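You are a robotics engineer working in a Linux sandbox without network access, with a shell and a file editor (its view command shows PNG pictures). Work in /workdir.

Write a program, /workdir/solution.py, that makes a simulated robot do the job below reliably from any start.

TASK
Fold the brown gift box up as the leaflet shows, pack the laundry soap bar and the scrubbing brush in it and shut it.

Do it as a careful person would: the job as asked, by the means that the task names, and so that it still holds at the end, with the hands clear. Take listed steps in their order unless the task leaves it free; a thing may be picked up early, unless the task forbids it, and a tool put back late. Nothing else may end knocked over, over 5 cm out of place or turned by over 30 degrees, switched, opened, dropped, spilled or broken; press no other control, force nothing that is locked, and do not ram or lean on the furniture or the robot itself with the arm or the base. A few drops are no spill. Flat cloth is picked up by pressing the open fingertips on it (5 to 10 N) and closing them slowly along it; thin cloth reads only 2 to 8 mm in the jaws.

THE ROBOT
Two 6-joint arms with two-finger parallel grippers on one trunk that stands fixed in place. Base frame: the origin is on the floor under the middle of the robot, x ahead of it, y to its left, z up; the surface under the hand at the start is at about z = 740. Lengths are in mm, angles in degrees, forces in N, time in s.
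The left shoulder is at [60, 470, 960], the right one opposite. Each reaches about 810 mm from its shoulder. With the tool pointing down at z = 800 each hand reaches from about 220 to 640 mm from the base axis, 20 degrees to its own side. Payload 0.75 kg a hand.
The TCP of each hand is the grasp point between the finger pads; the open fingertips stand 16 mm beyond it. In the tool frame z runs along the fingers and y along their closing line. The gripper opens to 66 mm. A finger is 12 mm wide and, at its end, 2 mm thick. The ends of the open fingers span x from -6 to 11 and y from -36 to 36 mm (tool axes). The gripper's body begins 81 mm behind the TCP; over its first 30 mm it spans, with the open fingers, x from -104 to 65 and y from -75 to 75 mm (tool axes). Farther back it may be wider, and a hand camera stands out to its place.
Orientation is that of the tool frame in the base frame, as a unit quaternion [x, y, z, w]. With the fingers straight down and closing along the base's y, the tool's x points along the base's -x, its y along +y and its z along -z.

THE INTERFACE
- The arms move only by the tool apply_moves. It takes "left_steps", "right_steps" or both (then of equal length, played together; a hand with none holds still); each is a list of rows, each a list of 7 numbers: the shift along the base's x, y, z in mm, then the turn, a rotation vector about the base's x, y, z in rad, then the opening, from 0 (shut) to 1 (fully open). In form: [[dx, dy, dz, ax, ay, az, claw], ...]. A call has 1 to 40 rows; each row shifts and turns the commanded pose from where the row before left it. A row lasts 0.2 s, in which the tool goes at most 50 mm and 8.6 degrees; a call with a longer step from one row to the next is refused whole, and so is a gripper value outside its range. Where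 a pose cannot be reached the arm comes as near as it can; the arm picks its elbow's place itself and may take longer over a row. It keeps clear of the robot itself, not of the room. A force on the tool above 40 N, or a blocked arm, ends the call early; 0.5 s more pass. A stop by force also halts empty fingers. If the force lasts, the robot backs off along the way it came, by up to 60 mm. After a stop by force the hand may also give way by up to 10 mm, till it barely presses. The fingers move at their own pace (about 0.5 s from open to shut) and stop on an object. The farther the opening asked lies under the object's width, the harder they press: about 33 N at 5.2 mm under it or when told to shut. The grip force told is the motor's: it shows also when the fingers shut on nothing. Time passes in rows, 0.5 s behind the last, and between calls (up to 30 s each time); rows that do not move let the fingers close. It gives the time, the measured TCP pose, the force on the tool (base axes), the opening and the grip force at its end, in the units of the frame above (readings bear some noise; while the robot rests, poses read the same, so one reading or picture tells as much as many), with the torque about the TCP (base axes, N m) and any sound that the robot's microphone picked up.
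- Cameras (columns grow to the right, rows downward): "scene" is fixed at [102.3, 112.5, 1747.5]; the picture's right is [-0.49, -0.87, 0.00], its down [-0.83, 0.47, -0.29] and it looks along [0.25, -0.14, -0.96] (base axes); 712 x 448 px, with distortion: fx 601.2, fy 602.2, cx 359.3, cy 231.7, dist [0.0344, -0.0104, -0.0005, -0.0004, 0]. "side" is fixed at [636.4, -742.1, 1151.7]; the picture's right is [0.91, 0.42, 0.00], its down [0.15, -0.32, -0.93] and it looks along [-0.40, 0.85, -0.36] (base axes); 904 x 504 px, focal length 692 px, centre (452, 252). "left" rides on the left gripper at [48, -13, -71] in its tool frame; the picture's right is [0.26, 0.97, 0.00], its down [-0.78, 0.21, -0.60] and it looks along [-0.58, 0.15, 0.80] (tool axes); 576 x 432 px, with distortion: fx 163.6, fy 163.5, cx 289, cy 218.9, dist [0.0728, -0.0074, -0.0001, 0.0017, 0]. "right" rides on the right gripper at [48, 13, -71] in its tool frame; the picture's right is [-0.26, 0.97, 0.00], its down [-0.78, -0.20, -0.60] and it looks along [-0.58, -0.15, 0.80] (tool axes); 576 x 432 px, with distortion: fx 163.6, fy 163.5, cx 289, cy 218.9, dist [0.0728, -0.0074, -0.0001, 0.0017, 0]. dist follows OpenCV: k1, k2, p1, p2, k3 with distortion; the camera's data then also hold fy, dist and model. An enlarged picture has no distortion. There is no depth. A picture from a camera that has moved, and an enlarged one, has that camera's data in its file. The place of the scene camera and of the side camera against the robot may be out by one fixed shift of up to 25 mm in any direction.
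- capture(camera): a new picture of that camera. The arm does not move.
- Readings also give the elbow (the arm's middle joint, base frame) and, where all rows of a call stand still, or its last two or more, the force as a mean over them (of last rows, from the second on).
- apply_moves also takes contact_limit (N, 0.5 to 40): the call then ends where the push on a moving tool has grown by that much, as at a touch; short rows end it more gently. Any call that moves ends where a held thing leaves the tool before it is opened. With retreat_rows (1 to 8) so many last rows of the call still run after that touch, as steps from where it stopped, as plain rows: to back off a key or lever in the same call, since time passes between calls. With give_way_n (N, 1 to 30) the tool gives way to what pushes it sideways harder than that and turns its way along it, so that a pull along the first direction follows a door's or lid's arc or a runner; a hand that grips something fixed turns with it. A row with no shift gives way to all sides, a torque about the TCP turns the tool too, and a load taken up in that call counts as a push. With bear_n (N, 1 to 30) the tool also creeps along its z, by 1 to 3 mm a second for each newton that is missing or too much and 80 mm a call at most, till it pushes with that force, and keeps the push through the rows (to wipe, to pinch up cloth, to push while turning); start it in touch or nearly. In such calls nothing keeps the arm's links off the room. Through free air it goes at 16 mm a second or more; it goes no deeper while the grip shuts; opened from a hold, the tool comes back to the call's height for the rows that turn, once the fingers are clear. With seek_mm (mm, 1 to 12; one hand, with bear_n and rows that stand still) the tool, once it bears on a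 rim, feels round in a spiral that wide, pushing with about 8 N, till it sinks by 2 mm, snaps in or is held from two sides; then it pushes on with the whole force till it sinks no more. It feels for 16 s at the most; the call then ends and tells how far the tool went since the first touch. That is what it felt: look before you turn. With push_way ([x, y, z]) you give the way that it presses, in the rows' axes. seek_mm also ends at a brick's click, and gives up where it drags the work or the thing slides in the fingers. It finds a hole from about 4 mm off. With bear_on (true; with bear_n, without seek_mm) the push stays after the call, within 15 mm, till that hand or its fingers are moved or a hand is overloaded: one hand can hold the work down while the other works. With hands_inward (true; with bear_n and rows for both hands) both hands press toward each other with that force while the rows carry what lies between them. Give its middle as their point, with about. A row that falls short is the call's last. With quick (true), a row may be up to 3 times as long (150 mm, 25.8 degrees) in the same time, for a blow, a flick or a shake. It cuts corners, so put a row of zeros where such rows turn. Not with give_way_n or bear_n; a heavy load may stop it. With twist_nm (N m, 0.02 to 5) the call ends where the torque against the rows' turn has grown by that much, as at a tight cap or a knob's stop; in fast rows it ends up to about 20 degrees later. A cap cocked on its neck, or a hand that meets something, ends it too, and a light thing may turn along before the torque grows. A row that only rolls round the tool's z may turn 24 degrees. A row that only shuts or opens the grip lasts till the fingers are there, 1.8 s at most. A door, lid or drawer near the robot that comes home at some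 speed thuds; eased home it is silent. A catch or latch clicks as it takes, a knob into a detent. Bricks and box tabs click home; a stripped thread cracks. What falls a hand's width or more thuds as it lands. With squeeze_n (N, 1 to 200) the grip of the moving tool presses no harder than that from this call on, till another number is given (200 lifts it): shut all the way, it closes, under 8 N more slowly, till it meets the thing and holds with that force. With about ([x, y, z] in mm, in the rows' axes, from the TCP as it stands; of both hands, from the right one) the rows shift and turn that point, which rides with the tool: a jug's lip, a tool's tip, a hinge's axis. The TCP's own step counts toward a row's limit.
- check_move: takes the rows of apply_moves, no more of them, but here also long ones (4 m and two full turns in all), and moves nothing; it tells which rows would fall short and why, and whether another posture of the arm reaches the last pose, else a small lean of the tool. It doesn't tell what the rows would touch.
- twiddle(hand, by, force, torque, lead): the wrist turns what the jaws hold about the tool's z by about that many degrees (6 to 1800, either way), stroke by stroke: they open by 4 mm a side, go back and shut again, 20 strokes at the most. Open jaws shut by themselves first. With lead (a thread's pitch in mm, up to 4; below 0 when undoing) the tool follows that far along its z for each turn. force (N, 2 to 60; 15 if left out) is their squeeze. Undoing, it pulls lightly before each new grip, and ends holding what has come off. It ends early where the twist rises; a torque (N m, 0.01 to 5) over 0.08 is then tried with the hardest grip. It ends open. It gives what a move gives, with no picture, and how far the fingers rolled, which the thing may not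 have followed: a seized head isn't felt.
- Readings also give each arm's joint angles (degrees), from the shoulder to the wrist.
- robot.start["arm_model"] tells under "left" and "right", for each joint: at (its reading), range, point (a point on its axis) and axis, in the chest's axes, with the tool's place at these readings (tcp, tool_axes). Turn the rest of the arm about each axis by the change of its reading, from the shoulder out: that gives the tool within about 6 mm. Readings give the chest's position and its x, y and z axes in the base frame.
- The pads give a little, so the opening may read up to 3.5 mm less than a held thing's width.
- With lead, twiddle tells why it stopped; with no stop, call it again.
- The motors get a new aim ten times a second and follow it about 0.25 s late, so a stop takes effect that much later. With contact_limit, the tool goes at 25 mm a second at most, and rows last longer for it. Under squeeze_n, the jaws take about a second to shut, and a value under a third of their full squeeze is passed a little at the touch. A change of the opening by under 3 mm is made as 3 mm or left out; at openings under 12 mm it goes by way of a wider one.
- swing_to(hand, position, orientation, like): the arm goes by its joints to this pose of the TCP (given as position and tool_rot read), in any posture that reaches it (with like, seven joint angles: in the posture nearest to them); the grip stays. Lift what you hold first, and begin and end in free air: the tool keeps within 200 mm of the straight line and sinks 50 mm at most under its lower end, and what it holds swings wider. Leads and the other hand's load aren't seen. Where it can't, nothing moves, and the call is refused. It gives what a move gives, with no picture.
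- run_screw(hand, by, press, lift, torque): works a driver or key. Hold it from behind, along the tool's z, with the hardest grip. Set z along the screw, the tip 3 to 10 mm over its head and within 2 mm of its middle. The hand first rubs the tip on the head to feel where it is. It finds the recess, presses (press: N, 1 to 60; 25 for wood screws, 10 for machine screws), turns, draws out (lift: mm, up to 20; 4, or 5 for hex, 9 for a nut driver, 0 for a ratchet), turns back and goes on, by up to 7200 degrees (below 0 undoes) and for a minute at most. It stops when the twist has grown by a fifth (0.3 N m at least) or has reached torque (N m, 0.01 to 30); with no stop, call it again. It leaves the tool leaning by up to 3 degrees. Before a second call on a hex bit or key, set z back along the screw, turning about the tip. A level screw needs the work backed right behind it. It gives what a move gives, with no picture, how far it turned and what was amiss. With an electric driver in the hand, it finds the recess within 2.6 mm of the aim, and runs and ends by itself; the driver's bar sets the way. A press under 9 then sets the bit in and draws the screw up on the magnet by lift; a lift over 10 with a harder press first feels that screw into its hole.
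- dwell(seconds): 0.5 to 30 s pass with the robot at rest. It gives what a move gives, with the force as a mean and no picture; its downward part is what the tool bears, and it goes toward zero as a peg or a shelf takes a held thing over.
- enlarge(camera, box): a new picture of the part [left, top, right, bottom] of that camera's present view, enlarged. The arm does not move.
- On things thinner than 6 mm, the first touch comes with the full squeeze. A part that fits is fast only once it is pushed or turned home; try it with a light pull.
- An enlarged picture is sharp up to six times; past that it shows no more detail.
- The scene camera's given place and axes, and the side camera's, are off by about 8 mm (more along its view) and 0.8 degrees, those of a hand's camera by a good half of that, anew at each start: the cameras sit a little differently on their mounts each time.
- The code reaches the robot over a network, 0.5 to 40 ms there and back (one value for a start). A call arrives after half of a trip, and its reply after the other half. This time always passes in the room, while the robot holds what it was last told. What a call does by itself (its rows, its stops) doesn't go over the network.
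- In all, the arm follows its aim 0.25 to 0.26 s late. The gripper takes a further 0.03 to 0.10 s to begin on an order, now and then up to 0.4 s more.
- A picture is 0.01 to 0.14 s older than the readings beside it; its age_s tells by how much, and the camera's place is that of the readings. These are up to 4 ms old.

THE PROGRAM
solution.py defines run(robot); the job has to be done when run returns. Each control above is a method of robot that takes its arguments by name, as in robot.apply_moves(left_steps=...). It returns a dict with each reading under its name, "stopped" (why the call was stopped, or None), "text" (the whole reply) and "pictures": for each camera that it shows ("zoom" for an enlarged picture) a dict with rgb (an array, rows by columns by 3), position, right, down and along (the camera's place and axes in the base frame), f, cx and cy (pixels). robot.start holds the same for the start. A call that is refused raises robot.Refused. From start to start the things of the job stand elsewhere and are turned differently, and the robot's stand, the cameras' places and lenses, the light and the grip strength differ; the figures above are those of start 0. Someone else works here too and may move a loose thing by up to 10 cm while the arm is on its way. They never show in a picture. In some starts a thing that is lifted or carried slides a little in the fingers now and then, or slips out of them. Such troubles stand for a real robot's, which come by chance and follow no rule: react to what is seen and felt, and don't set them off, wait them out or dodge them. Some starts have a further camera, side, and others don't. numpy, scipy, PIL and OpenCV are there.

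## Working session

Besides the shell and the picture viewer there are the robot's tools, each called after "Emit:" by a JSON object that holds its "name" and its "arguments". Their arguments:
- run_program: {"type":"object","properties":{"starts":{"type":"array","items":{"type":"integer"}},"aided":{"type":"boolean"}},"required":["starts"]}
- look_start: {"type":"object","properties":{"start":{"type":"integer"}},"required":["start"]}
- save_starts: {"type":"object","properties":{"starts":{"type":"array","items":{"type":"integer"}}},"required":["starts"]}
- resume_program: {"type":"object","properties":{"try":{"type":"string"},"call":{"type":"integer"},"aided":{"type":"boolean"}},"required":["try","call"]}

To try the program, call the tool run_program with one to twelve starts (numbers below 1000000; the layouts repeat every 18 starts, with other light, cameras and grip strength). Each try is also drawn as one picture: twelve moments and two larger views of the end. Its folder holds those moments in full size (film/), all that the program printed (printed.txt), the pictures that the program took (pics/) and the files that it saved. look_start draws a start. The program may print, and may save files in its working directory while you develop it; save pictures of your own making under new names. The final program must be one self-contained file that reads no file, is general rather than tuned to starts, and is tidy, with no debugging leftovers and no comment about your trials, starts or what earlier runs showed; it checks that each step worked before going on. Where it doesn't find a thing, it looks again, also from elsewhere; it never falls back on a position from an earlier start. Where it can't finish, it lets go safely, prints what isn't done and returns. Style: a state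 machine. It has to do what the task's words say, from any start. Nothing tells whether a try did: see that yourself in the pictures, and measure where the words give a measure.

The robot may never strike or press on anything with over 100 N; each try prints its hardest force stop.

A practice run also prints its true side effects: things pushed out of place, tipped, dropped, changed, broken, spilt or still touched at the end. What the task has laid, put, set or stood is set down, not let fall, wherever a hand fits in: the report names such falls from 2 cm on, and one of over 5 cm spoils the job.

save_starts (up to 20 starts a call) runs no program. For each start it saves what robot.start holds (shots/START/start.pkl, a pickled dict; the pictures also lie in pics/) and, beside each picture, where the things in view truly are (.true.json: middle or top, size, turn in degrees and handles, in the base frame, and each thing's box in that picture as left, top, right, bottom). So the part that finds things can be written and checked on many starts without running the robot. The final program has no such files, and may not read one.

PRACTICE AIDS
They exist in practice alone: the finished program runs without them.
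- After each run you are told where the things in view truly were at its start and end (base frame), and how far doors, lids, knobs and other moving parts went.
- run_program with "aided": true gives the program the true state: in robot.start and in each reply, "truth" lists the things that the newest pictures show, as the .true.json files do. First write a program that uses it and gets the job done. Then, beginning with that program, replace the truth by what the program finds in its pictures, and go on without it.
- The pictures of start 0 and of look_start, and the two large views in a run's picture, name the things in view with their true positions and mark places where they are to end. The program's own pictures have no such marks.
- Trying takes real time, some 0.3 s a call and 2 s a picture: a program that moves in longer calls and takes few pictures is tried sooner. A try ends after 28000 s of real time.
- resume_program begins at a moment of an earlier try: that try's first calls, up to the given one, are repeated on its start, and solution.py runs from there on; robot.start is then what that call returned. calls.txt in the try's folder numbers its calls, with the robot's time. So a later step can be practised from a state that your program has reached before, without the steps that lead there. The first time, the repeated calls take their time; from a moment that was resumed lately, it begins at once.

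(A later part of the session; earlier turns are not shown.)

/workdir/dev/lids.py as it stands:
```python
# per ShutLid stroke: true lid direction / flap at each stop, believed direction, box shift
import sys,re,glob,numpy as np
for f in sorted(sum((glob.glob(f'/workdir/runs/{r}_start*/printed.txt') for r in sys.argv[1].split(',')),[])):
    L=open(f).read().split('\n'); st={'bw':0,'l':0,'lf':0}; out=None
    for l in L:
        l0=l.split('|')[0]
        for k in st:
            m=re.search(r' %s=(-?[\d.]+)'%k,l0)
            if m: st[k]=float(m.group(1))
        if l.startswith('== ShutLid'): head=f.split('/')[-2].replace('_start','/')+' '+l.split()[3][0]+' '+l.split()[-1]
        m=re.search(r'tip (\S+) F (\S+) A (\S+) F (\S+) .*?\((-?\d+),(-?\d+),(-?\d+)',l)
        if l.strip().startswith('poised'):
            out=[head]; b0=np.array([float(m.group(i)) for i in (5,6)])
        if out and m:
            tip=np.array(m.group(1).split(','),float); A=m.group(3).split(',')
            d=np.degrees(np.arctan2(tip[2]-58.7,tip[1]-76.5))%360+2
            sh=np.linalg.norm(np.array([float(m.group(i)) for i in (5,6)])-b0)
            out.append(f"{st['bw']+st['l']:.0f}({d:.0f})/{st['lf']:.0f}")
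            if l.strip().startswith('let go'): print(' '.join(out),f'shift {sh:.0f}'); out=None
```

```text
truly, parts that move: brown gift box back wall turns from 90 (shut) to 0 (open) degrees: -0 at the start, -1.2 to 90.4 on the way, 87.9 at the end; brown gift box lid turns from 90 (shut) to 0 (open) degrees: -0 at the start, -0.5 to 94.7 on the way, 94.7 at the end; brown gift box right back ear turns from 90 (shut) to 0 (open) degrees: 0 at the start, -77.6 to 172 on the way, 89.5 at the end; brown gift box left back ear turns from 90 (shut) to 0 (open) degrees: 0 at the start, -29.9 to 172 on the way, 89.5 at the end; brown gift box right side turns from 90 (shut) to 0 (open) degrees: -0 at the start, -0 to 161 on the way, 89.7 at the end; brown gift box left side turns from 90 (shut) to 0 (open) degrees: 0 at the start, 0 to 149.4 on the way, 89.8 at the end; brown gift box right lid wing turns from 90 (shut) to 0 (open) degrees: 0 at the start, 0 to 172 on the way, 93.3 at the end; brown gift box left lid wing turns from 90 (shut) to 0 (open) degrees: 0 at the start, 0 to 172 on the way, 93 at the end

start 163: the program ran to its end; ended at 1140 s after 835 calls; force stops 0; side effects: none; picture: runs/100_start163/film.png
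truly, at the start (base frame, mm): brown gift box middle [353.0, 105.0, 741.0], turned 32.0 degrees; laundry soap bar middle [486.0, -139.0, 754.0], turned 98.0 degrees; brown gift box inside top [352.0, 107.0, 743.0], turned 32.0 degrees; scrubbing brush middle [595.0, -108.0, 755.0], turned -58.0 degrees; brown gift box back wall middle [297.0, 195.0, 741.0], turned to -0.0 degrees (shut 90.0, open 0.0); brown gift box left back ear middle [196.0, 129.0, 741.0], turned to 0.0 degrees (shut 90.0, open 0.0); brown gift box left side middle [251.0, 42.0, 741.0], turned to -0.0 degrees (shut 90.0, open 0.0); brown gift box right back ear middle [400.0, 256.0, 741.0], turned to 0.0 degrees (shut 90.0, open 0.0); brown gift box right side middle [455.0, 169.0, 741.0], turned to -0.0 degrees (shut 90.0, open 0.0); brown gift box lid middle [244.0, 280.0, 741.0], turned to 0.0 degrees (shut 90.0, open 0.0); brown gift box front wall middle [408.0, 16.0, 741.0], turned to -0.0 degrees (shut 90.0, open 0.0); brown gift box left lid wing middle [150.0, 225.0, 741.0], turned to 0.0 degrees (shut 90.0, open 0.0); brown gift box right lid wing middle [334.0, 340.0, 741.0], turned to 0.0 degrees (shut 90.0, open 0.0); brown gift box wall top middle [425.0, -11.0, 741.0], turned to -0.0 degrees (shut 90.0, open 0.0); brown gift box left front ear middle [305.0, -45.0, 741.0], turned to -0.0 degrees (shut 90.0, open 0.0); brown gift box right front ear middle [509.0, 82.0, 741.0], turned to -0.0 degrees (shut 90.0, open 0.0)
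truly, at the end (base frame, mm): brown gift box middle [386.0, 58.0, 741.0], turned 172.0 degrees; laundry soap bar middle [358.0, 63.0, 757.0], turned 82.0 degrees; brown gift box inside top [386.0, 56.0, 743.0], turned 172.0 degrees; scrubbing brush middle [419.0, 47.0, 758.0], turned -96.0 degrees; brown gift box right back ear middle [314.0, -6.0, 770.0], turned to 89.5 degrees (shut 90.0, open 0.0); brown gift box right front ear middle [336.0, 140.0, 770.0], turned to 89.6 degrees (shut 90.0, open 0.0); brown gift box back wall middle [375.0, -19.0, 770.0], turned to 87.9 degrees (shut 90.0, open 0.0); brown gift box wall top middle [397.0, 131.0, 798.0], turned to 90.9 degrees (shut 90.0, open 0.0); brown gift box lid middle [385.0, 51.0, 796.0], turned to 94.3 degrees (shut 90.0, open 0.0); brown gift box right side middle [296.0, 71.0, 770.0], turned to 90.3 degrees (shut 90.0, open 0.0); brown gift box right lid wing middle [300.0, 66.0, 774.0], turned to 91.3 degrees (shut 90.0, open 0.0); brown gift box front wall middle [397.0, 134.0, 770.0], turned to 89.5 degrees (shut 90.0, open 0.0); brown gift box inner wall middle [396.0, 127.0, 770.0], turned to 88.4 degrees (shut 90.0, open 0.0); brown gift box left back ear middle [436.0, -24.0, 770.0], turned to 89.5 degrees (shut 90.0, open 0.0); brown gift box lid flap middle [396.0, 122.0, 769.0], turned to 85.5 degrees (shut 90.0, open 0.0); brown gift box left front ear middle [458.0, 122.0, 770.0], turned to 89.6 degrees (shut 90.0, open 0.0)
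truly, parts that move: brown gift box back wall turns from 90 (shut) to 0 (open) degrees: -0 at the start, -1.3 to 90.5 on the way, 87.9 at the end; brown gift box left back ear turns from 90 (shut) to 0 (open) degrees: 0 at the start, -78.1 to 172 on the way, 89.5 at the end; brown gift box left side turns from 90 (shut) to 0 (open) degrees: -0 at the start, -0 to 161.2 on the way, 90.7 at the end; brown gift box right back ear turns from 90 (shut) to 0 (open) degrees: 0 at the start, -78.8 to 172 on the way, 89.5 at the end; brown gift box right side turns from 90 (shut) to 0 (open) degrees: -0 at the start, -0 to 161.3 on the way, 90.3 at the end; brown gift box lid turns from 90 (shut) to 0 (open) degrees: 0 at the start, -1.5 to 94.7 on the way, 94.3 at the end; brown gift box front wall turns from 90 (shut) to 0 (open) degrees: -0 at the start, -0 to 90.5 on the way, 89.5 at the end; brown gift box left lid wing turns from 90 (shut) to 0 (open) degrees: 0 at the start, 0 to 172 on the way, 91.5 at the end
```

```bash
cd /workdir; grep -E 'fits|TROUBLE|Not done|packed and shut' runs/100_start*/printed.txt | cut -c1-220; python3 dev/lids.py 100 | tail -30
```

```text
runs/100_start153/printed.txt:   TROUBLE what the finger pressed on gave way t=680 #483 (406,96,-162) 
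runs/100_start153/printed.txt:   fits 222@93 151@50 153@42 tip -10,-32,82 F -1,0,-4 A -14,-127,105 F 0,-5,4 t=1150 #823 (383,-12,-145) 
runs/100_start153/printed.txt:The box is folded, packed and shut.
runs/100_start163/printed.txt:   TROUBLE the finger found nothing to press on t=40 #33 (353,105,32)  brush=525,-151,755,-60,0
runs/100_start163/printed.txt:   TROUBLE the brush has been moved t=54 #42 (353,105,32) 
runs/100_start163/printed.txt:   fits 181@93 149@55 141@42 tip -2,-16,88 F -3,-5,-3 A 2,-128,102 F 6,-2,3 t=1120 #822 (386,58,172) 
runs/100_start163/printed.txt:The box is folded, packed and shut.
runs/100_start172/printed.txt:   TROUBLE the soap bar has been moved t=942 #689 (349,-29,-29) 
runs/100_start172/printed.txt:   fits 231@94 227@75 187@39 tip 7,-25,92 F 5,-1,-3 A 16,-128,103 F -2,-5,3 t=1009 #742 (353,-21,-28) 
runs/100_start172/printed.txt:The box is folded, packed and shut.
runs/100_start173/printed.txt:   fits 246@94 242@76 199@38 tip -12,-20,87 F 2,-0,-4 A -14,-127,104 F 0,-5,3 t=1175 #810 (341,-13,-150) 
runs/100_start173/printed.txt:The box is folded, packed and shut.
runs/100_start174/printed.txt:   TROUBLE the soap bar has been moved t=1003 #658 (391,3,-39) 
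runs/100_start174/printed.txt:   fits 386@96 333@68 326@54 tip -19,-24,85 F -1,-1,-4 A -18,-128,101 F -0,-5,3 t=1068 #708 (388,1,-39) 
runs/100_start174/printed.txt:The box is folded, packed and shut.
runs/100_start175/printed.txt:   fits 344@94 311@60 173@48 tip -43,-23,89 F 2,-1,-4 A -38,-128,103 F -3,-7,4 t=1222 #878 (376,69,-15) 
runs/100_start175/printed.txt:The box is folded, packed and shut.
runs/100_start176/printed.txt:   TROUBLE what the finger pressed on gave way t=675 #496 (397,74,179) iw=104
runs/100_start176/printed.txt:   fits 369@94 329@63 322@52 tip -20,-22,88 F 5,-4,-3 A -14,-126,101 F -5,-5,3 t=1298 #951 (406,25,-9) 
runs/100_start176/printed.txt:The box is folded, packed and shut.
runs/100_start177/printed.txt:   TROUBLE the finger found nothing to press on t=598 #456 (405,-29,-10) 
runs/100_start177/printed.txt:   fits 197@93 134@53 124@39 tip 13,-28,85 F -1,0,-4 A 15,-129,103 F 1,-4,3 t=1053 #785 (383,13,-39) 
runs/100_start177/printed.txt:The box is folded, packed and shut.
runs/100_start178/printed.txt:   fits 221@93 214@76 174@39 tip 6,-29,85 F -2,1,-3 A 17,-124,104 F -4,-6,3 t=1039 #733 (399,42,-21) 
runs/100_start178/printed.txt:The box is folded, packed and shut.
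runs/100_start179/printed.txt:   TROUBLE stopped in row 5 (left hand): the force on the tool passed its limit at 40 N (the readings are from after the  t=103 #81 (350,195,74) rs=5.7
runs/100_start179/printed.txt:   fits 207@96 205@78 167@39 tip 13,-23,89 F 0,-1,-4 A 16,-127,101 F -3,-6,3 t=1115 #765 (411,33,-20) 
runs/100_start179/printed.txt:The box is folded, packed and shut.
runs/100_start181/printed.txt:   fits 201@94 196@73 165@43 tip 7,-29,89 F 2,-0,-3 A -14,-126,107 F 0,-5,3 t=1172 #823 (342,75,-138) 
runs/100_start181/printed.txt:The box is folded, packed and shut.
runs/100_start189/printed.txt:   fits 313@97 395@74 295@73 tip -40,-17,83 F 5,-4,-3 A -38,-128,102 F -2,-5,4 t=1126 #769 (390,21,-19) 
runs/100_start189/printed.txt:The box is folded, packed and shut.
100/153 r 3,6,-7 153(153)/47 154(153)/60 155(152)/73 155(153)/91 164(161)/94 172(170)/92 172(170)/92 shift 9
100/163 r 1,6,-8 154(153)/48 156(155)/60 157(155)/69 155(154)/102 158(155)/113 161(159)/110 167(164)/106 167(164)/95 shift 0
100/172 l -3,6,-7 154(153)/50 156(153)/63 156(153)/78 155(153)/96 162(158)/94 167(164)/94 167(164)/94 shift 9
100/173 r 3,6,-7 153(153)/50 153(153)/60 154(153)/71 153(152)/92 153(153)/114 160(159)/111 167(165)/106 167(166)/94 shift 2
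100/174 l -3,6,-7 151(152)/41 153(153)/52 153(152)/65 152(150)/76 153(155)/122 160(160)/120 167(167)/115 168(167)/94 shift 4
100/175 l -3,6,-7 153(153)/47 153(153)/57 156(153)/64 150(150)/88 150(151)/104 161(159)/107 167(165)/94 167(165)/94 shift 7
100/176 l -1,7,-7 153(153)/52 153(153)/60 154(153)/70 151(152)/89 156(155)/119 161(161)/113 166(165)/110 166(165)/99 shift 3
100/177 l -3,6,-7 152(151)/47 152(151)/63 152(151)/76 154(153)/96 166(162)/94 171(168)/93 171(168)/93 shift 7
100/178 l -3,6,-7 153(152)/45 155(153)/58 155(152)/70 153(151)/94 163(160)/94 170(168)/93 170(168)/93 shift 9
100/179 l -3,6,-7 154(153)/51 154(153)/66 154(153)/79 154(153)/95 154(154)/108 160(159)/111 168(165)/94 168(165)/94 shift 4
100/181 r 3,6,-7 155(153)/48 157(154)/62 156(154)/75 153(151)/98 161(158)/108 169(166)/94 169(166)/94 shift 5
100/189 l -3,6,-7 153(152)/34 154(152)/48 154(152)/63 150(150)/80 155(155)/122 162(162)/117 168(166)/114 169(167)/94 shift 5
```

```bash
cd /workdir && grep -n 'brush' runs/100_start181/printed.txt | cut -c1-260 | head -50
```

```text
2:   done t=5 #4 (353,105,32)  p bar=486,-139,754,98,0 brush=595,-107,755,-58,0 | err 5,-0,0 
3:   edge 139,132,44 -696,-356 leaflet 508,420,40 soap bar 488,-140,99 brush 596,-112,123
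4:#### CLEAR t=5 #4 (353,105,32)  p bar=486,-139,754,98,0 brush=595,-107,755,-58,0 cpu 3
9:   done t=30 #26 (353,105,32)  p bar=638,-286,754,17,0 brush=595,-107,755,-58,0 | err 5,-1,0 
10:== Fetch brush right cost 1.2 z 5,0,-9 tip 101,-323,31
12:   drag tip 88,-310,34 F -8,3,-13 A 130,286,299 F 2,-2,3 t=46 #39 (353,105,32)  brush=580,-104,755,-58,0
13:   drag tip 68,-292,34 F -10,3,-14 A 130,286,299 F 2,-1,4 t=47 #40 (353,105,32)  brush=554,-99,755,-57,0
14:   drag tip 52,-282,34 F -9,2,-12 A 130,286,299 F 2,-1,3 t=48 #41 (353,105,32)  brush=534,-99,755,-57,0
15:   done t=56 #46 (353,105,32)  p bar=638,-286,754,17,0 brush=534,-99,755,-57,0 | err 6,-0,0 
16:== Transfer brush right cost 2.4 z 2,-2,-9 tip 22,-402,13
19:   gripped 44.8 tip 42,-271,14 F 10,-0,-2 A 128,286,300 F 2,-2,3 t=65 #54 (353,105,32)  brush=531,-100,756,-56,0
20:   done t=79 #67 (353,105,32)  p bar=638,-286,754,17,0 brush=593,-216,755,-155,0 | err 6,-0,0 
21:#### SIDES t=79 #67 (353,105,32)  p bar=638,-286,754,17,0 brush=593,-216,755,-155,0 cpu 5
34:   done t=111 #91 (352,105,32) rs=8.8? p bar=638,-286,754,17,0 brush=593,-216,755,-155,0 | err 7,-1,0 
50:   done t=148 #123 (350,106,33) rs=85 rfe=-35 rbe=-35 p bar=638,-286,754,17,0 brush=593,-216,755,-155,0 | err 6,-1,0 
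64:   done t=181 #150 (351,107,33) rs=92 rfe=-40 rbe=-40 p bar=638,-286,754,17,0 brush=593,-216,755,-155,0 | err 6,-1,0 
69:   done t=217 #162 (426,90,35) rs=90? rfe=-40? rbe=-40 p bar=638,-286,754,17,0 brush=593,-216,755,-155,0 | err 7,-1,1 
83:   done t=250 #188 (428,90,35) ls=11 rs=90 rfe=-40? rbe=-40 p bar=638,-286,754,17,0 brush=593,-216,755,-155,0 | err 7,-2,0 
99:   done t=283 #219 (430,88,35) ls=86 lfe=-34 lbe=-34 rs=90 rfe=-40? rbe=-40 p bar=638,-286,754,17,0 brush=593,-216,755,-155,0 | err 8,-1,0 
113:   done t=314 #247 (431,87,35) ls=92 lfe=-40 lbe=-40 rs=90 rfe=-40? rbe=-40 p bar=638,-286,754,17,0 brush=593,-216,755,-155,0 | err 8,-1,0 
114:#### EARS t=314 #247 (431,87,35) ls=92 lfe=-40 lbe=-40 rs=90 rfe=-40? rbe=-40 p bar=638,-286,754,17,0 brush=593,-216,755,-155,0 cpu 36
127:   done t=345 #269 (431,84,35) ls=78 lfe=90 lbe=-23 rs=90 rfe=-40? rbe=-40 p bar=638,-286,754,17,0 brush=593,-216,755,-155,0 | err 8,-2,0 
141:   done t=380 #294 (436,83,32) ls=82 lfe=90 lbe=-32 rs=84? rfe=-40? rbe=94 p bar=638,-286,754,17,0 brush=593,-216,755,-155,0 | err 8,-2,0 
146:   done t=428 #307 (427,34,144) bw=-0.8 l=-0.7 ls=82 lfe=90? lbe=-32 rs=90 rfe=-40 rbe=94 p bar=638,-286,754,17,0 brush=593,-216,755,-155,0 | err 7,-1,1 
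160:   done t=460 #331 (427,36,145) l=-0.7 ls=82 lfe=90 lbe=-32 rs=76 rfe=88 rbe=94 p bar=638,-286,754,17,0 brush=593,-216,755,-155,0 | err 8,-2,-0 
167:   done t=488 #355 (428,38,145) l=-0.7 ls=82 lfe=90? lbe=-32 rs=92 rfe=88 rbe=94 p bar=638,-286,754,17,0 brush=593,-216,755,-155,0 | err 8,-2,-0 
180:   done t=520 #379 (431,35,145) l=-0.7 ls=75? lfe=90 lbe=90 rs=92 rfe=88 rbe=93 p bar=638,-286,754,17,0 brush=593,-216,755,-155,0 | err 7,-2,-1 
187:   done t=552 #402 (431,35,145) l=-0.7 ls=92? lfe=90 lbe=90 rs=92 rfe=88 rbe=93 p bar=638,-286,754,17,0 brush=593,-216,755,-155,0 | err 7,-2,-0 
188:#### FRONT t=552 #402 (431,35,145) l=-0.7 ls=92? lfe=90 lbe=90 rs=92 rfe=88 rbe=93 p bar=638,-286,754,17,0 brush=593,-216,755,-155,0 cpu 89
203:   done t=585 #427 (429,35,145) iw=7.0? l=-0.7 ls=92 lfe=90 lbe=90 rs=92 rfe=88 rbe=93 p bar=638,-286,754,17,0 brush=593,-216,755,-155,0 | err 8,-3,-0 
213:   done t=619 #453 (433,39,145) fw=36? wt=1.4 iw=10 ls=92 lfe=90? lbe=90 rs=92 rfe=88 rbe=93 p bar=638,-286,754,17,0 brush=593,-216,755,-155,0 | err 7,-4,-0 iw-4
218:   done t=650 #464 (340,65,-163) fw=34 wt=1.2 iw=10 ls=92 lfe=90 lbe=90 rs=92 rfe=88 rbe=93 p bar=638,-286,754,17,0 brush=593,-216,755,-155,0 | err 7,-2,-0 
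238:   done t=705 #508 (341,71,-163) fw=90 wt=91 iw=88 ls=91 lfe=90 lbe=90 llw=1.4? rs=91 rfe=90 rbe=93 p bar=638,-286,754,17,0 brush=593,-216,755,-155,0 | err 7,-2,-1 
244:   done t=731 #530 (342,72,-163) fw=90 wt=91 iw=88 ls=91 lfe=90 lbe=90 llw=1.4? rs=91 rfe=90 rbe=93 p bar=638,-286,754,17,0 brush=593,-216,755,-155,0 | err 7,-3,-1 rlw+23
245:#### LID_EDGES t=731 #530 (342,72,-163) fw=90 wt=91 iw=88 ls=91 lfe=90 lbe=90 llw=1.4? rs=91 rfe=90 rbe=93 p bar=638,-286,754,17,0 brush=593,-216,755,-155,0 cpu 115
250:   done t=776 #542 (566,179,126) fw=90? wt=91 iw=88? ls=91 lfe=90? lbe=90 llw=1.4 rs=91 rfe=90 rbe=93 p bar=638,-286,754,17,0 brush=593,-216,755,-155,0 | err 7,-3,-1 rlw+7
265:   done t=810 #568 (567,179,126) fw=90 wt=91 iw=88 lf=11 ls=91? lfe=90? lbe=90 llw=1.4 rs=91 rfe=90 rbe=93 p bar=638,-286,754,17,0 brush=593,-216,755,-155,0 | err 7,-3,-0 
278:   done t=843 #592 (566,179,125) fw=90? wt=91 iw=88? lf=11 ls=91 lfe=90? lbe=90 llw=1.4 rs=91 rfe=90 rbe=93 rlw=11 p bar=638,-286,754,17,0 brush=593,-216,755,-155,0 | err 8,-2,0 
294:   done t=879 #624 (569,180,126) fw=90? wt=91 iw=88? lf=11 ls=91 lfe=90? lbe=90 llw=1.4 rs=91 rfe=90 rbe=93 rlw=94 p bar=638,-286,754,17,0 brush=593,-216,755,-155,0 | err 7,-3,-0 
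304:   done t=912 #651 (571,182,126) fw=90 wt=91 iw=88 lf=48 ls=91? lfe=90? lbe=90 llw=1.4 rs=91 rfe=90 rbe=93 rlw=94 p bar=638,-286,754,17,0 brush=593,-216,755,-155,0 | err 8,-2,0 
317:   done t=944 #677 (575,180,126) fw=90? wt=91 iw=88 lf=48 ls=91 lfe=90? lbe=90 llw=11 rs=91 rfe=90 rbe=93 rlw=94 p bar=638,-286,754,17,0 brush=593,-216,755,-155,0 | err 8,-2,1 
333:   done t=980 #707 (576,176,126) fw=90? wt=91 iw=88 lf=48 ls=91 lfe=90? lbe=90 llw=94 rs=91 rfe=90 rbe=93 rlw=94 p bar=638,-286,754,17,0 brush=593,-216,755,-155,0 | err 8,-1,-0 
334:#### BACK t=980 #707 (576,176,126) fw=90? wt=91 iw=88 lf=48 ls=91 lfe=90? lbe=90 llw=94 rs=91 rfe=90 rbe=93 rlw=94 p bar=638,-286,754,17,0 brush=593,-216,755,-155,0 cpu 156
339:   done t=1007 #718 (341,64,-143) fw=90 wt=91 iw=88 lf=48? ls=91 lfe=90 lbe=90 llw=94? rs=91 rfe=90 rbe=93 rlw=94 p bar=638,-286,754,17,0 brush=593,-216,755,-155,0 | err 8,-2,-0 rfe-5
346:   done t=1037 #735 (349,59,-141) fw=90 wt=91 iw=88 bw=29? lf=48 ls=91 lfe=90 lbe=90 llw=94? rs=91 rfe=90 rbe=93 rlw=92 p bar=638,-286,754,17,0 brush=593,-216,755,-155,0 | err 7,1,0 rfe-5
347:#### PACK t=1037 #735 (349,59,-141) fw=90 wt=91 iw=88 bw=29? lf=48 ls=91 lfe=90 lbe=90 llw=94? rs=91 rfe=90 rbe=93 rlw=92 p bar=638,-286,754,17,0 brush=593,-216,755,-155,0 cpu 172
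353:   done t=1072 #756 (349,59,-141) fw=90 wt=91 iw=88 bw=29 lf=48 ls=91 lfe=90 lbe=90? llw=94? rs=91 rfe=90 rbe=93 rlw=92 p bar=333,36,757,128,0 brush=593,-216,755,-155,0 | err 7,-0,0 rfe-6
354:== Pack brush right cost 2.9 z -2,-4,-9 tip -33,5,16
359:   done t=1107 #777 (333,77,-139) fw=90 wt=91 iw=88 bw=17 l=-2.1 lf=48 ls=91 lfe=90 lbe=86? llw=94? rs=91 rfe=90 rbe=93 rlw=92 p bar=316,50,757,127,0 brush=379,75,784,-59,37 | err 11,-5,-0 lfe-4 rfe-5
360:#### SHUT t=1107 #777 (333,77,-139) fw=90 wt=91 iw=88 bw=17 l=-2.1 lf=48 ls=91 lfe=90 lbe=86? llw=94? rs=91 rfe=90 rbe=93 rlw=92 p bar=316,50,757,127,0 brush=379,75,784,-59,37 cpu 175
```

View /workdir/runs/100_start181/film.png

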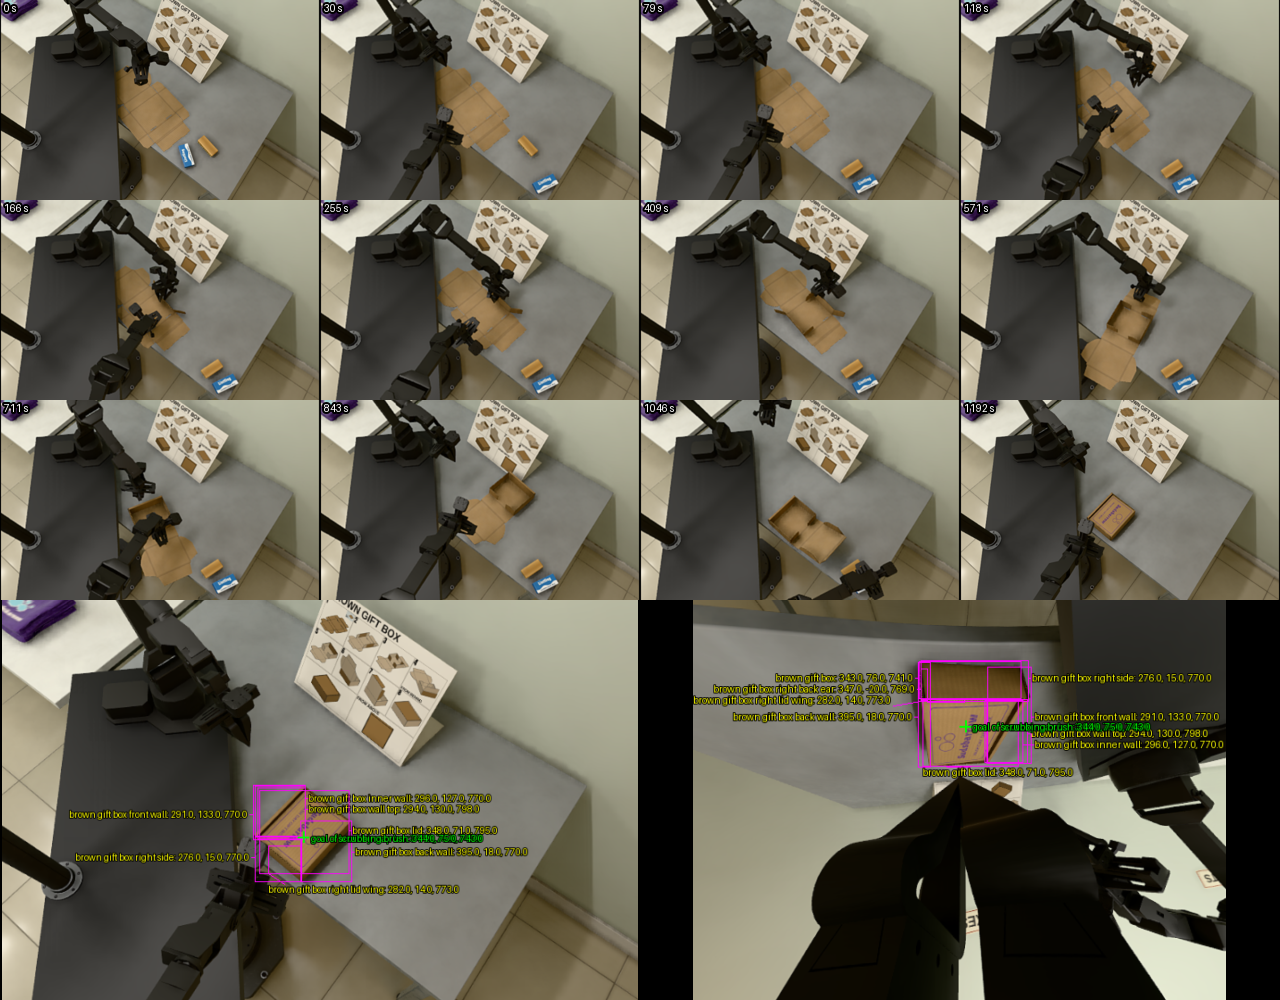

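```bash
cd /workdir && sed -n 347,385p runs/100_start181/printed.txt | cut -c1-230; grep -h 'fits' runs/09[789]_start*/printed.txt | cut -c1-200
```

```text
#### PACK t=1037 #735 (349,59,-141) fw=90 wt=91 iw=88 bw=29? lf=48 ls=91 lfe=90 lbe=90 llw=94? rs=91 rfe=90 rbe=93 rlw=92 p bar=638,-286,754,17,0 brush=593,-216,755,-155,0 cpu 172
== Pack soap bar right cost 2.5 z -0,-2,-10 tip 33,5,16
   spot 644,-284,18 true 638,-286,754,17
   sure 0.78 of 359 tip -7,448,50 F -10,4,-0 A -188,-301,308 F 0,0,4 t=1047 #741 (349,59,-141) 
   gripped 47.7 tip -4,450,9 F -5,2,-2 A -188,-301,308 F 0,-1,3 t=1050 #743 (349,59,-141) 
   glance err 6,1,0 rfe-5
   done t=1072 #756 (349,59,-141) fw=90 wt=91 iw=88 bw=29 lf=48 ls=91 lfe=90 lbe=90? llw=94? rs=91 rfe=90 rbe=93 rlw=92 p bar=333,36,757,128,0 brush=593,-216,755,-155,0 | err 7,-0,0 rfe-6
== Pack brush right cost 2.9 z -2,-4,-9 tip -33,5,16
   spot 596,-216,24 true 593,-216,755,-155
   sure 1.00 of 393 tip -11,365,51 F -0,-1,-2 A -194,-301,305 F -2,3,5 t=1078 #760 (344,65,-140) bw=20 lf=61
   gripped 44.9 tip -16,367,15 F -4,1,-2 A -194,-301,305 F -1,2,3 t=1082 #762 (333,76,-139) bw=12 l=-2.2 lf=60
   glance err 23,-19,-2 bw+11 l+4 rfe-6
   done t=1107 #777 (333,77,-139) fw=90 wt=91 iw=88 bw=17 l=-2.1 lf=48 ls=91 lfe=90 lbe=86? llw=94? rs=91 rfe=90 rbe=93 rlw=92 p bar=316,50,757,127,0 brush=379,75,784,-59,37 | err 11,-5,-0 lfe-4 rfe-5
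#### SHUT t=1107 #777 (333,77,-139) fw=90 wt=91 iw=88 bw=17 l=-2.1 lf=48 ls=91 lfe=90 lbe=86? llw=94? rs=91 rfe=90 rbe=93 rlw=92 p bar=316,50,757,127,0 brush=379,75,784,-59,37 cpu 175
== RaiseBack back wall right cost 1.6 z -1,-3,-10 tip 84,174,69 anchor -55,-71,61 0,0,-10
   glance err 10,-5,-1 lfe-4 lbe+4 rfe-5
   glance err 8,-7,1 lfe-4 lbe+4 rfe-5
   gripped 2.4 tip 87,179,66 F -3,-1,-2 A -60,-68,59 F 1,-1,-20 t=1120 #787 (334,77,-138) fw=90 bw=16 rlw=88
   raised 2.5 tip 82,53,122 F -9,-6,-7 A -60,-68,58 F 1,-0,-20 t=1123 #788 (334,77,-138) bw=82 l=5.2 rlw=90
   lowered 2.7 tip 77,125,105 F 4,2,-0 A -60,-68,59 F -0,0,-21 t=1125 #789 (337,77,-137) bw=36 l=23 lbe=89 rlw=92
   done t=1132 #795 (337,77,-137) fw=90 wt=93 iw=86 bw=24? l=5.4 lf=48 ls=91 lfe=90 lbe=89 llw=94? rs=91 rfe=90 rbe=93 rlw=92 p bar=321,50,757,129,0 brush=372,77,765,-67,8 | err 10,-3,0 
== ShutLid lid right cost 2.7 z -3,-6,-7 tip -1,286,71 anchor -18,-71,61 3,6,-7
   glance err 10,-4,0 rfe-4
   glance err 7,-1,0 rfe-4
   over tip -3,6,138 F 1,-0,-3 A -22,-57,60 F 0,-1,-14 t=1159 #810 (337,77,-137) fw=90 bw=90 l=46 brush=370,80,764,-66,7
   down tip -1,-10,108 F -2,-1,-4 A -17,-124,109 F 0,-0,4 t=1163 #812 (337,77,-137) fw=90 l=65
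   glance err 9,-2,0 lfe-4 rfe-4
   poised 153 tip -1,-12,107 F -1,-1,-2 A -15,-112,91 F 0,4,-1 t=1165 #815 (337,77,-137) 
   lag 1,-1,3 / 1,1,3 tip 0,-11,105 F -4,-2,-4 A -16,-97,77 F 1,8,-2 t=1166 #816 (338,77,-137) bw=90 l=67 lf=62
   lag 1,-2,3 / -0,2,3 tip 0,-9,105 F -5,-5,-7 A -16,-88,70 F 2,10,0 t=1167 #817 (338,77,-137) bw=88 l=68 lf=75 brush=371,80,764,-66,7
   lag -3,0,-1 / -2,-1,-2 tip -4,-10,110 F -8,-5,-5 A -17,-73,71 F 1,8,1 t=1168 #818 (340,81,-136) bw=90 l=63 lf=98
   lag 0,2,-2 / 10,-5,6 tip 3,-22,102 F 1,-1,-2 A -14,-65,70 F 1,6,-1 t=1169 #819 (339,80,-136) bw=88 l=73 lf=108
   lag -4,1,-3 / 15,-5,3 tip 7,-29,89 F 3,-0,-4 A -18,-63,71 F 0,1,-1 t=1170 #820 (342,75,-138) bw=87 l=82 lf=94
   let go tip 7,-29,89 F 2,-0,-3 A -14,-126,107 F 0,-5,3 t=1172 #821 (342,75,-138) 
   fits 201@94 196@73 165@43 tip 7,-29,89 F 2,-0,-3 A -14,-126,107 F 0,-5,3 t=1172 #823 (342,75,-138) 
   lag 3,1,6 tip 3,-18,67 F -0,-0,-3 A -14,-127,106 F -0,-5,3 t=1174 #824 (342,75,-138) bw=88 l=93 lf=87
   lag 2,-0,-2 tip 0,-18,64 F -6,0,-8 A -14,-127,106 F -0,-5,4 t=1175 #825 (343,75,-138) l=95 lf=85
   down tip -0,-18,64 F -4,-0,-15 A -14,-127,106 F -1,-5,3 t=1176 #826 (343,76,-138) 
   done t=1180 #831 (343,76,-138) fw=90 wt=93 iw=87 bw=88 l=95 lf=85 ls=91? lfe=90 lbe=89? llw=93 rs=91 rfe=90 rbe=90 rlw=92 p bar=326,48,757,128,0 brush=376,77,764,-67,7 | err 6,0,0 l-8 lf-19 lfe-5 rfe-5 rbe+6
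   fits 308@91 379@30 377@29 tip 6,-25,83 F 1,-0,-2 A 2,-129,102 F 2,-5,4 t=1195 #912 (392,-20,-149) 
   fits 191@93 125@50 119@37 tip 7,-21,77 F -5,-2,-3 A 3,-126,105 F 1,-5,4 t=1241 #946 (396,-27,-148) 
   fits 210@93 155@56 147@40 tip 8,-24,85 F 1,1,-4 A 4,-127,103 F 1,-5,3 t=1204 #914 (393,-27,-153) 
```

```bash
cd /workdir && sed -n 95,396p src/m6_slide.py
```

```text
        """The fingers point at the thing, and are open so as not to hide it from the camera."""
        return hover.shifted(Z * 12 - hover.rot[:, 2] * (80, 80, 0)).opened(JAW)

    def surcharge(self, hand, way, world):
        """The whole arm has to keep off the box, and the finger is best near the thing's middle."""
        start = way.keys[1].seen_from(world.box)
        balls = np.array([arm_balls(hand, start.tcp + share * self.shift, start.rot, 0.0) for share in (0, 0.33, 0.67, 1)])
        clear = (box_distance(world.box.inverse()(balls), world.angles) - ARM_RADII).min() > 8
        off_middle = np.linalg.norm((start.tip() - self.lay_at.origin)[:2])
        return super().surcharge(hand, way, world) + 2.5 * (off_middle > 20) if clear else np.inf

    def look(self, job, plan):
        job.spot(self.name, plan.hand)
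        job.rig.go(plan.hand, job.rig.aim[plan.hand].opened(0))

    def take_hold(self, job, plan):
        thing = job.world.things[self.name]
        job.rig.press_on(plan.hand, plan.way.keys[1].seen_from(job.world.box).shifted(thing.origin - self.lay_at.origin), -self.PRESS * Z)
        job.world.things[self.name] = Frame(thing.rot, thing.origin + self.shift)


def line_of_places(start, goal, count):
    return start + np.outer(np.linspace(0, 1, count), [*(goal - start)[:2], wrap(goal[2] - start[2])])


def plan_move(world, goal):
    """A step that takes the box to the goal, or as far toward it as one hand can, with its plan; or None."""
    here, standing = world.box.flat(), max(world.angles[side] for side in SIDES) > 65
    for share in (1, 0.7, 0.45, 0.25):
        places = line_of_places(here, line_of_places(here, goal, 21)[int(20 * share)], 13)
        if standing:
            step = Carry(world, places)
        else:
            spots = lying(grid((-50, 0, 50), (-105, -40, 0, 40, 105, 205)), world.angles)
            step = Drag(world, spots, (places[-1] - here) * (1, 1, 0))
        plan = best_plan(step, world, TRIFLING)
        if plan and plan.cost < BEARABLE + 2:
            return step, plan
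    return None


def rim_points(angles):
    """Points along the edges of all panels, in the box frame."""
    points = []
    for name, frame in panel_frames(angles).items():
        corners = np.pad(PANELS[name].outline, ((0, 0), (0, 1)))
        for a, b in zip(corners, np.roll(corners, 1, 0)):
            points.extend(frame(np.linspace(a, b, int(np.linalg.norm(b - a) / 40) + 1, endpoint=False)))
    return np.array(points)


def room_at(world, rim, places):
    """How much room the box has round it at each of these places, and before it would tip off the table."""
    c, s = cosd(places[:, 2:]), sind(places[:, 2:])
    points = np.vstack([rim, rim.mean(0)])
    points = np.stack([places[:, :1] + c * points[:, 0] - s * points[:, 1], places[:, 1:2] + s * points[:, 0] + c * points[:, 1],
                       TABLE_Z + points[:, 2] + 0 * c], -1)
    middles = np.stack([points[:, -1], np.pad(places[:, :2], ((0, 0), (0, 1)))], 1)
    return np.minimum(world.distance(points, berth=0).min(1), world.edge.inverse()(middles)[..., 0].min(1) - 45)


def choose_place(world, now, later, most):
    """A place for the box where one of the steps `now` and as many as may be of `later` can be done; or None.

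    On a cramped table the search is finer, and may give a place that is only on the way there.
    """
    here, rim = world.box.flat(), rim_points(world.angles)
    least = min(12.0, room_at(world, rim, here[None])[0] - 1)
    turnable, cramped = max(world.angles[side] for side in SIDES) > 65, world.bearable > BEARABLE

    def distance(places, start=here):
        return np.hypot(*(places - start).T[:2]) / 200 + abs(wrap(places[..., 2] - start[2])) / 60

    def roomy(places):
        return places[room_at(world, rim, places) > (16 if cramped else 20)]

    def is_free(start, goal, spare=0.0):
        return room_at(world, rim, line_of_places(start, goal, 16)).min() >= least + spare

    def first_leg(place):
        """Where the box goes first on its way to a place, and what the detour costs."""
        if is_free(here, place):
            return place, 0.0
        detours = 1 + distance(vias) + distance(vias, place) - distance(place)
        return next(((vias[i], detours[i]) for i in np.argsort(detours) if is_free(vias[i], place, 3)), (None, np.inf))

    def burden(place, bound):
        there = replace(world, box=on_table(place))
        total = distance(place) + turnable * max(0, 140 - world.edge.inverse()(there.box.origin)[0]) / 40
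        if total > bound or not (cramped or is_free(here, place)) or not any(plan_cost(step, there) < most for step in now):
            return np.inf
        leg, detour = first_leg(place)
        total += detour
        for step, weight in later:
            if total >= bound:
                return np.inf
            total += weight * (plan_cost(step, there) - TRIFLING)
        for miss in ((9, 9, 2), (9, -9, -2), (-9, 9, -2), (-9, -9, 2)) if total < bound else ():
            total += 1.5 * all(plan_cost(step, replace(world, box=on_table(place + miss))) >= world.bearable for step in now)
        return total if total < bound and plan_move(world, leg) else np.inf

    def best_of(places, best, bound):
        for place in places[np.argsort(distance(places))]:
            if (total := burden(place, bound)) < bound:
                best, bound = place, total
        return best, bound

    spans = ((300, 620, 45), (-300, 301, 60), (0, 360, 18)) if turnable else ((260, 640, 20), (-320, 321, 30), (here[2], here[2] + 1, 9))
    coarse = np.array(list(itertools.product(*(np.arange(low, high, pitch / (1 + cramped)) for low, high, pitch in spans))))
    nudges = np.array(list(itertools.product((-22, 0, 22), (-30, 0, 30), (-9, 0, 9) if turnable else (0,))), float)
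    places = roomy(np.vstack([coarse, here + 2 * nudges]))
    vias = places[[cramped and is_free(here, place) for place in places]]
    best, bound = best_of(places, None, np.inf)
    return None if best is None else first_leg(best_of(roomy(best + nudges / (1 + cramped)), best, bound)[0])[0]


SLOTS = {"soap bar": np.array([33.0, 5.0, BOARD]), "brush": np.array([-33.0, 5.0, BOARD])}


@functools.cache
def grasps():
    """Ways to take a thing across its width, in its own frame. Two in a row differ by half a turn."""
    ways = []
    for along, across, half in itertools.product(range(-42, 43, 7), (-12, -6, 0, 6, 12), (0, 180)):
        hold = tip_at(Z * 13, turn(Z, half) @ turn(X, across) @ turn(Y, along) @ tool_axes(-Z, Y), JAW)
        viewpoint = hold.shifted(Z * 95 - hold.rot[:, 2] * (65, 0, 0))
        ways.append(Way((along / 35) ** 2 + (across / 12) ** 2, [hold.shifted(Z * 95), hold, viewpoint], len(ways) // 2))
    return Choice(ways, [])


def grasp_costs(name, hand, world, mind_box=True):
    """For each kind of grasp of a loose thing that this arm can reach, its cost and its way."""
    numbers, costs, balls = grasps().within_reach(hand, replace(world, box=world.things[name]), [name])
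    if mind_box:
        costs = np.where((box_distance(world.box.inverse()(balls), world.angles) - ARM_RADII).min((1, 2)) > 3, costs, np.inf)
    return {grasps().ways[numbers[i]].style: (costs[i], grasps().ways[numbers[i]]) for i in np.argsort(-costs)}


def within_grasp(name, world):
    """Whether an arm could pick a loose thing up where it lies, if the box were out of the way."""
    return any(cost < 2.2 for hand in HANDS for cost, _ in grasp_costs(name, hand, world, mind_box=False).values())


def rim_of(name):
    """Points round the foot of a loose thing."""
    return np.array(list(itertools.product(np.linspace(-0.5, 0.5, 5), (-0.5, 0.5), [0.05]))) * SIZES[name]


def room_beside(name, world, points):
    """How far points of a loose thing are from the box and all else on the table."""
    return min(world.distance(points, [name], berth=0).min(), box_distance(world.box.inverse()(points), world.angles).min())


def plan_fetch(name, world):
    """A step that drags a loose thing to where an arm can pick it up, with its plan; or None.

    The finger grips worst at its greatest lean, so that is the last resort.
    """
    thing = world.things[name]
    for leans, length, heading in itertools.product((Drag.LEANS[:-1], Drag.LEANS[-1:]), (60, 90, 120, 160, 200), range(0, 360, 20)):
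        shift = turn(Z, heading) @ X * length
        swept = thing(rim_of(name)) + np.linspace(0.15, 1, 7)[:, None, None] * shift
        roomy = room_beside(name, world, swept) > 10 and room_beside(name, world, swept[-1]) > 28
        moved = replace(world, things={**world.things, name: Frame(thing.rot, thing.origin + shift)})
        if roomy and world.edge.inverse()(swept)[..., 0].min() > 15 and within_grasp(name, moved):
            step = Fetch(name, world, shift, leans)
            if plan := best_plan(step, world, TRIFLING):
                return step, plan
    return None


@dataclass
class Load:
    """A thing between the fingers, with the pose in which it was taken and where it lay then."""
    name: str
    hand: str
    taken_at: Pose
    lay_at: Frame

    def frame(self, rig):
        now = rig.pose(self.hand)
        return Frame(now.rot, now.tcp) @ Frame(self.taken_at.rot, self.taken_at.tcp).inverse() @ self.lay_at

    def is_held(self, rig):
        """By its width, or by its thickness if it has fallen on its side."""
        return SIZES[self.name][2] - 6 < rig.pose(self.hand).width < SIZES[self.name][1] + 7

    def check(self, rig):
        if not self.is_held(rig):
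            raise Trouble(f"the {self.name} is not between the fingers")

    def set_down(self, job, pose):
        """Lowers the thing until it is borne, and opens the fingers just clear of it."""
        rig = job.rig
        rig.touch(self.hand, pose.opened(0))
        self.check(rig)
        here = rig.pose(self.hand)
        if here.tcp[2] - pose.tcp[2] > 9:
            raise Trouble(f"the {self.name} has come down on something")
        here = here.opened(here.width + 8)
        rig.go(self.hand, here, here, squeeze_n=200)
        job.load = None

    def put_back(self, job):
        rig = job.rig
        here = rig.pose(self.hand).opened(0)
        rig.go(self.hand, here.shifted(Z * max(0, self.taken_at.tcp[2] + 95 - here.tcp[2])), step=20)
        travel(rig, job.world, {self.hand: self.taken_at.shifted(Z * 95).opened(0)}, laden=self.hand)
        self.set_down(job, self.taken_at)
        job.world.things[self.name] = self.lay_at


class Transfer(Step):
    """Picks a loose thing up across its width, and sets it down at a place given in the box frame."""
    SQUEEZE = 14.0

    def __init__(self, name, angles, place, known=None):
        self.name, self.touched, self.place = name, [name], place
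        ways = [Way(0.0, [key.seen_from(place).opened(SIZES[name][1] + 6) for key in way.keys[:2]], way.style) for way in grasps().ways]
        self.work = Choice(ways, [(1, angles)])
        self.known = {} if known is None else known

    def grasp(self, hand, way, world):
        key = hand, *world.box.flat()
            self.known[key] = grasp_costs(self.name, hand, world) if self.name in world.things else {}
        return self.known[key].get(way.style, (np.inf, None))

    def surcharge(self, hand, way, world):
        return self.grasp(hand, way, world)[0]

    def approach(self, plan, world):
        self.pick = self.grasp(plan.hand, plan.way, world)[1]
        return {plan.hand: self.pick.keys[2].seen_from(world.things[self.name])}

    def look(self, job, plan):
        job.spot(self.name, plan.hand)

    def pick_up(self, job, hand):
        rig = job.rig
        above, hold, _ = (key.seen_from(job.world.things[self.name]) for key in self.pick.keys)
        rig.go(hand, hold.shifted(Z * 60), hold.shifted(Z * 36), step=25)
        rig.settle(hand, within=2, tries=1)
        job.make_sure_of(self.name, hand)
        rig.go(hand, hold, step=12)
        if rig.pose(hand).tcp[2] - hold.tcp[2] > 11:
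            raise Trouble(f"a finger has landed on the {self.name}")
        rig.settle(hand, within=4, tries=1)
        rig.go(hand, rig.aim[hand].opened(0), squeeze_n=self.SQUEEZE)
        job.note(f"gripped {rig.pose(hand).width:.1f}")
        job.load = Load(self.name, hand, rig.pose(hand), job.world.things.pop(self.name))
        job.load.check(rig)
        rig.go(hand, above.opened(0), step=20)
        job.load.check(rig)

    def put_down(self, job, plan):
        job.load.set_down(job, plan.way.keys[1].seen_from(job.world.box))
        job.world.things[self.name] = job.world.box @ self.place

    def perform(self, job, plan):
        rig, hand = job.rig, plan.hand
        self.pick_up(job, hand)
        travel(rig, job.world, {hand: plan.way.keys[0].seen_from(job.world.box).opened(0)}, laden=hand)
        job.load.check(rig)
        self.put_down(job, plan)
        rig.go(hand, rig.aim[hand].shifted(Z * 95), step=22)


class Pack(Transfer):
    """Sets a loose thing down in its half of the box."""

    def __init__(self, name, angles):
        super().__init__(name, angles, Frame(turn(Z, 90), SLOTS[name]))
        self.result = {name: 1}

    def put_down(self, job, plan):
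        job.load.set_down(job, plan.way.keys[1].seen_from(job.glance(plan.hand)))
        job.expect(self.result)


def from_work(points):
    """How far points lie from the middle of the place that both arms reach well."""
    return np.linalg.norm(points[..., :2] - (440, 20), axis=-1)


def plan_park(name, world):
    """A step that sets a loose thing down well away from the work, with its plan; or None."""
    thing, known = world.things[name], {}
    spots = np.array(list(itertools.product(range(240, 740, 16), range(-560, 561, 16), [TABLE_Z])))
    depth, along, _ = world.edge.inverse()(spots).T
    inboard = np.min([depth, along - world.ends[0], world.ends[1] - along], 0)
    spots = spots[(inboard > 46) & (from_work(spots) > from_work(thing.origin) + 40)]
    order = np.argsort(0.1 * np.linalg.norm(spots - thing.origin, axis=1) - np.minimum(from_work(spots), 400))
    hands = [hand for hand in HANDS if any(cost < EASY for cost, _ in grasp_costs(name, hand, world).values())]
    for spot, hand, aslant in itertools.product(spots[order], hands, (0, 180, 30, 210, -30, 150)):
        way = (spot - SHOULDER[hand])[:2]
        place = on_table([*spot[:2], np.degrees(np.arctan2(*way[::-1])) + aslant])
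        if 260 < np.hypot(*way) < 665 and room_beside(name, world, place(rim_of(name))) > 22:
            step = Transfer(name, world.angles, world.box.inverse() @ place, known)
            if (plan := best_plan(step, world, TRIFLING)) and plan.cost < EASY - 0.5:
                return step, plan
    return None
```

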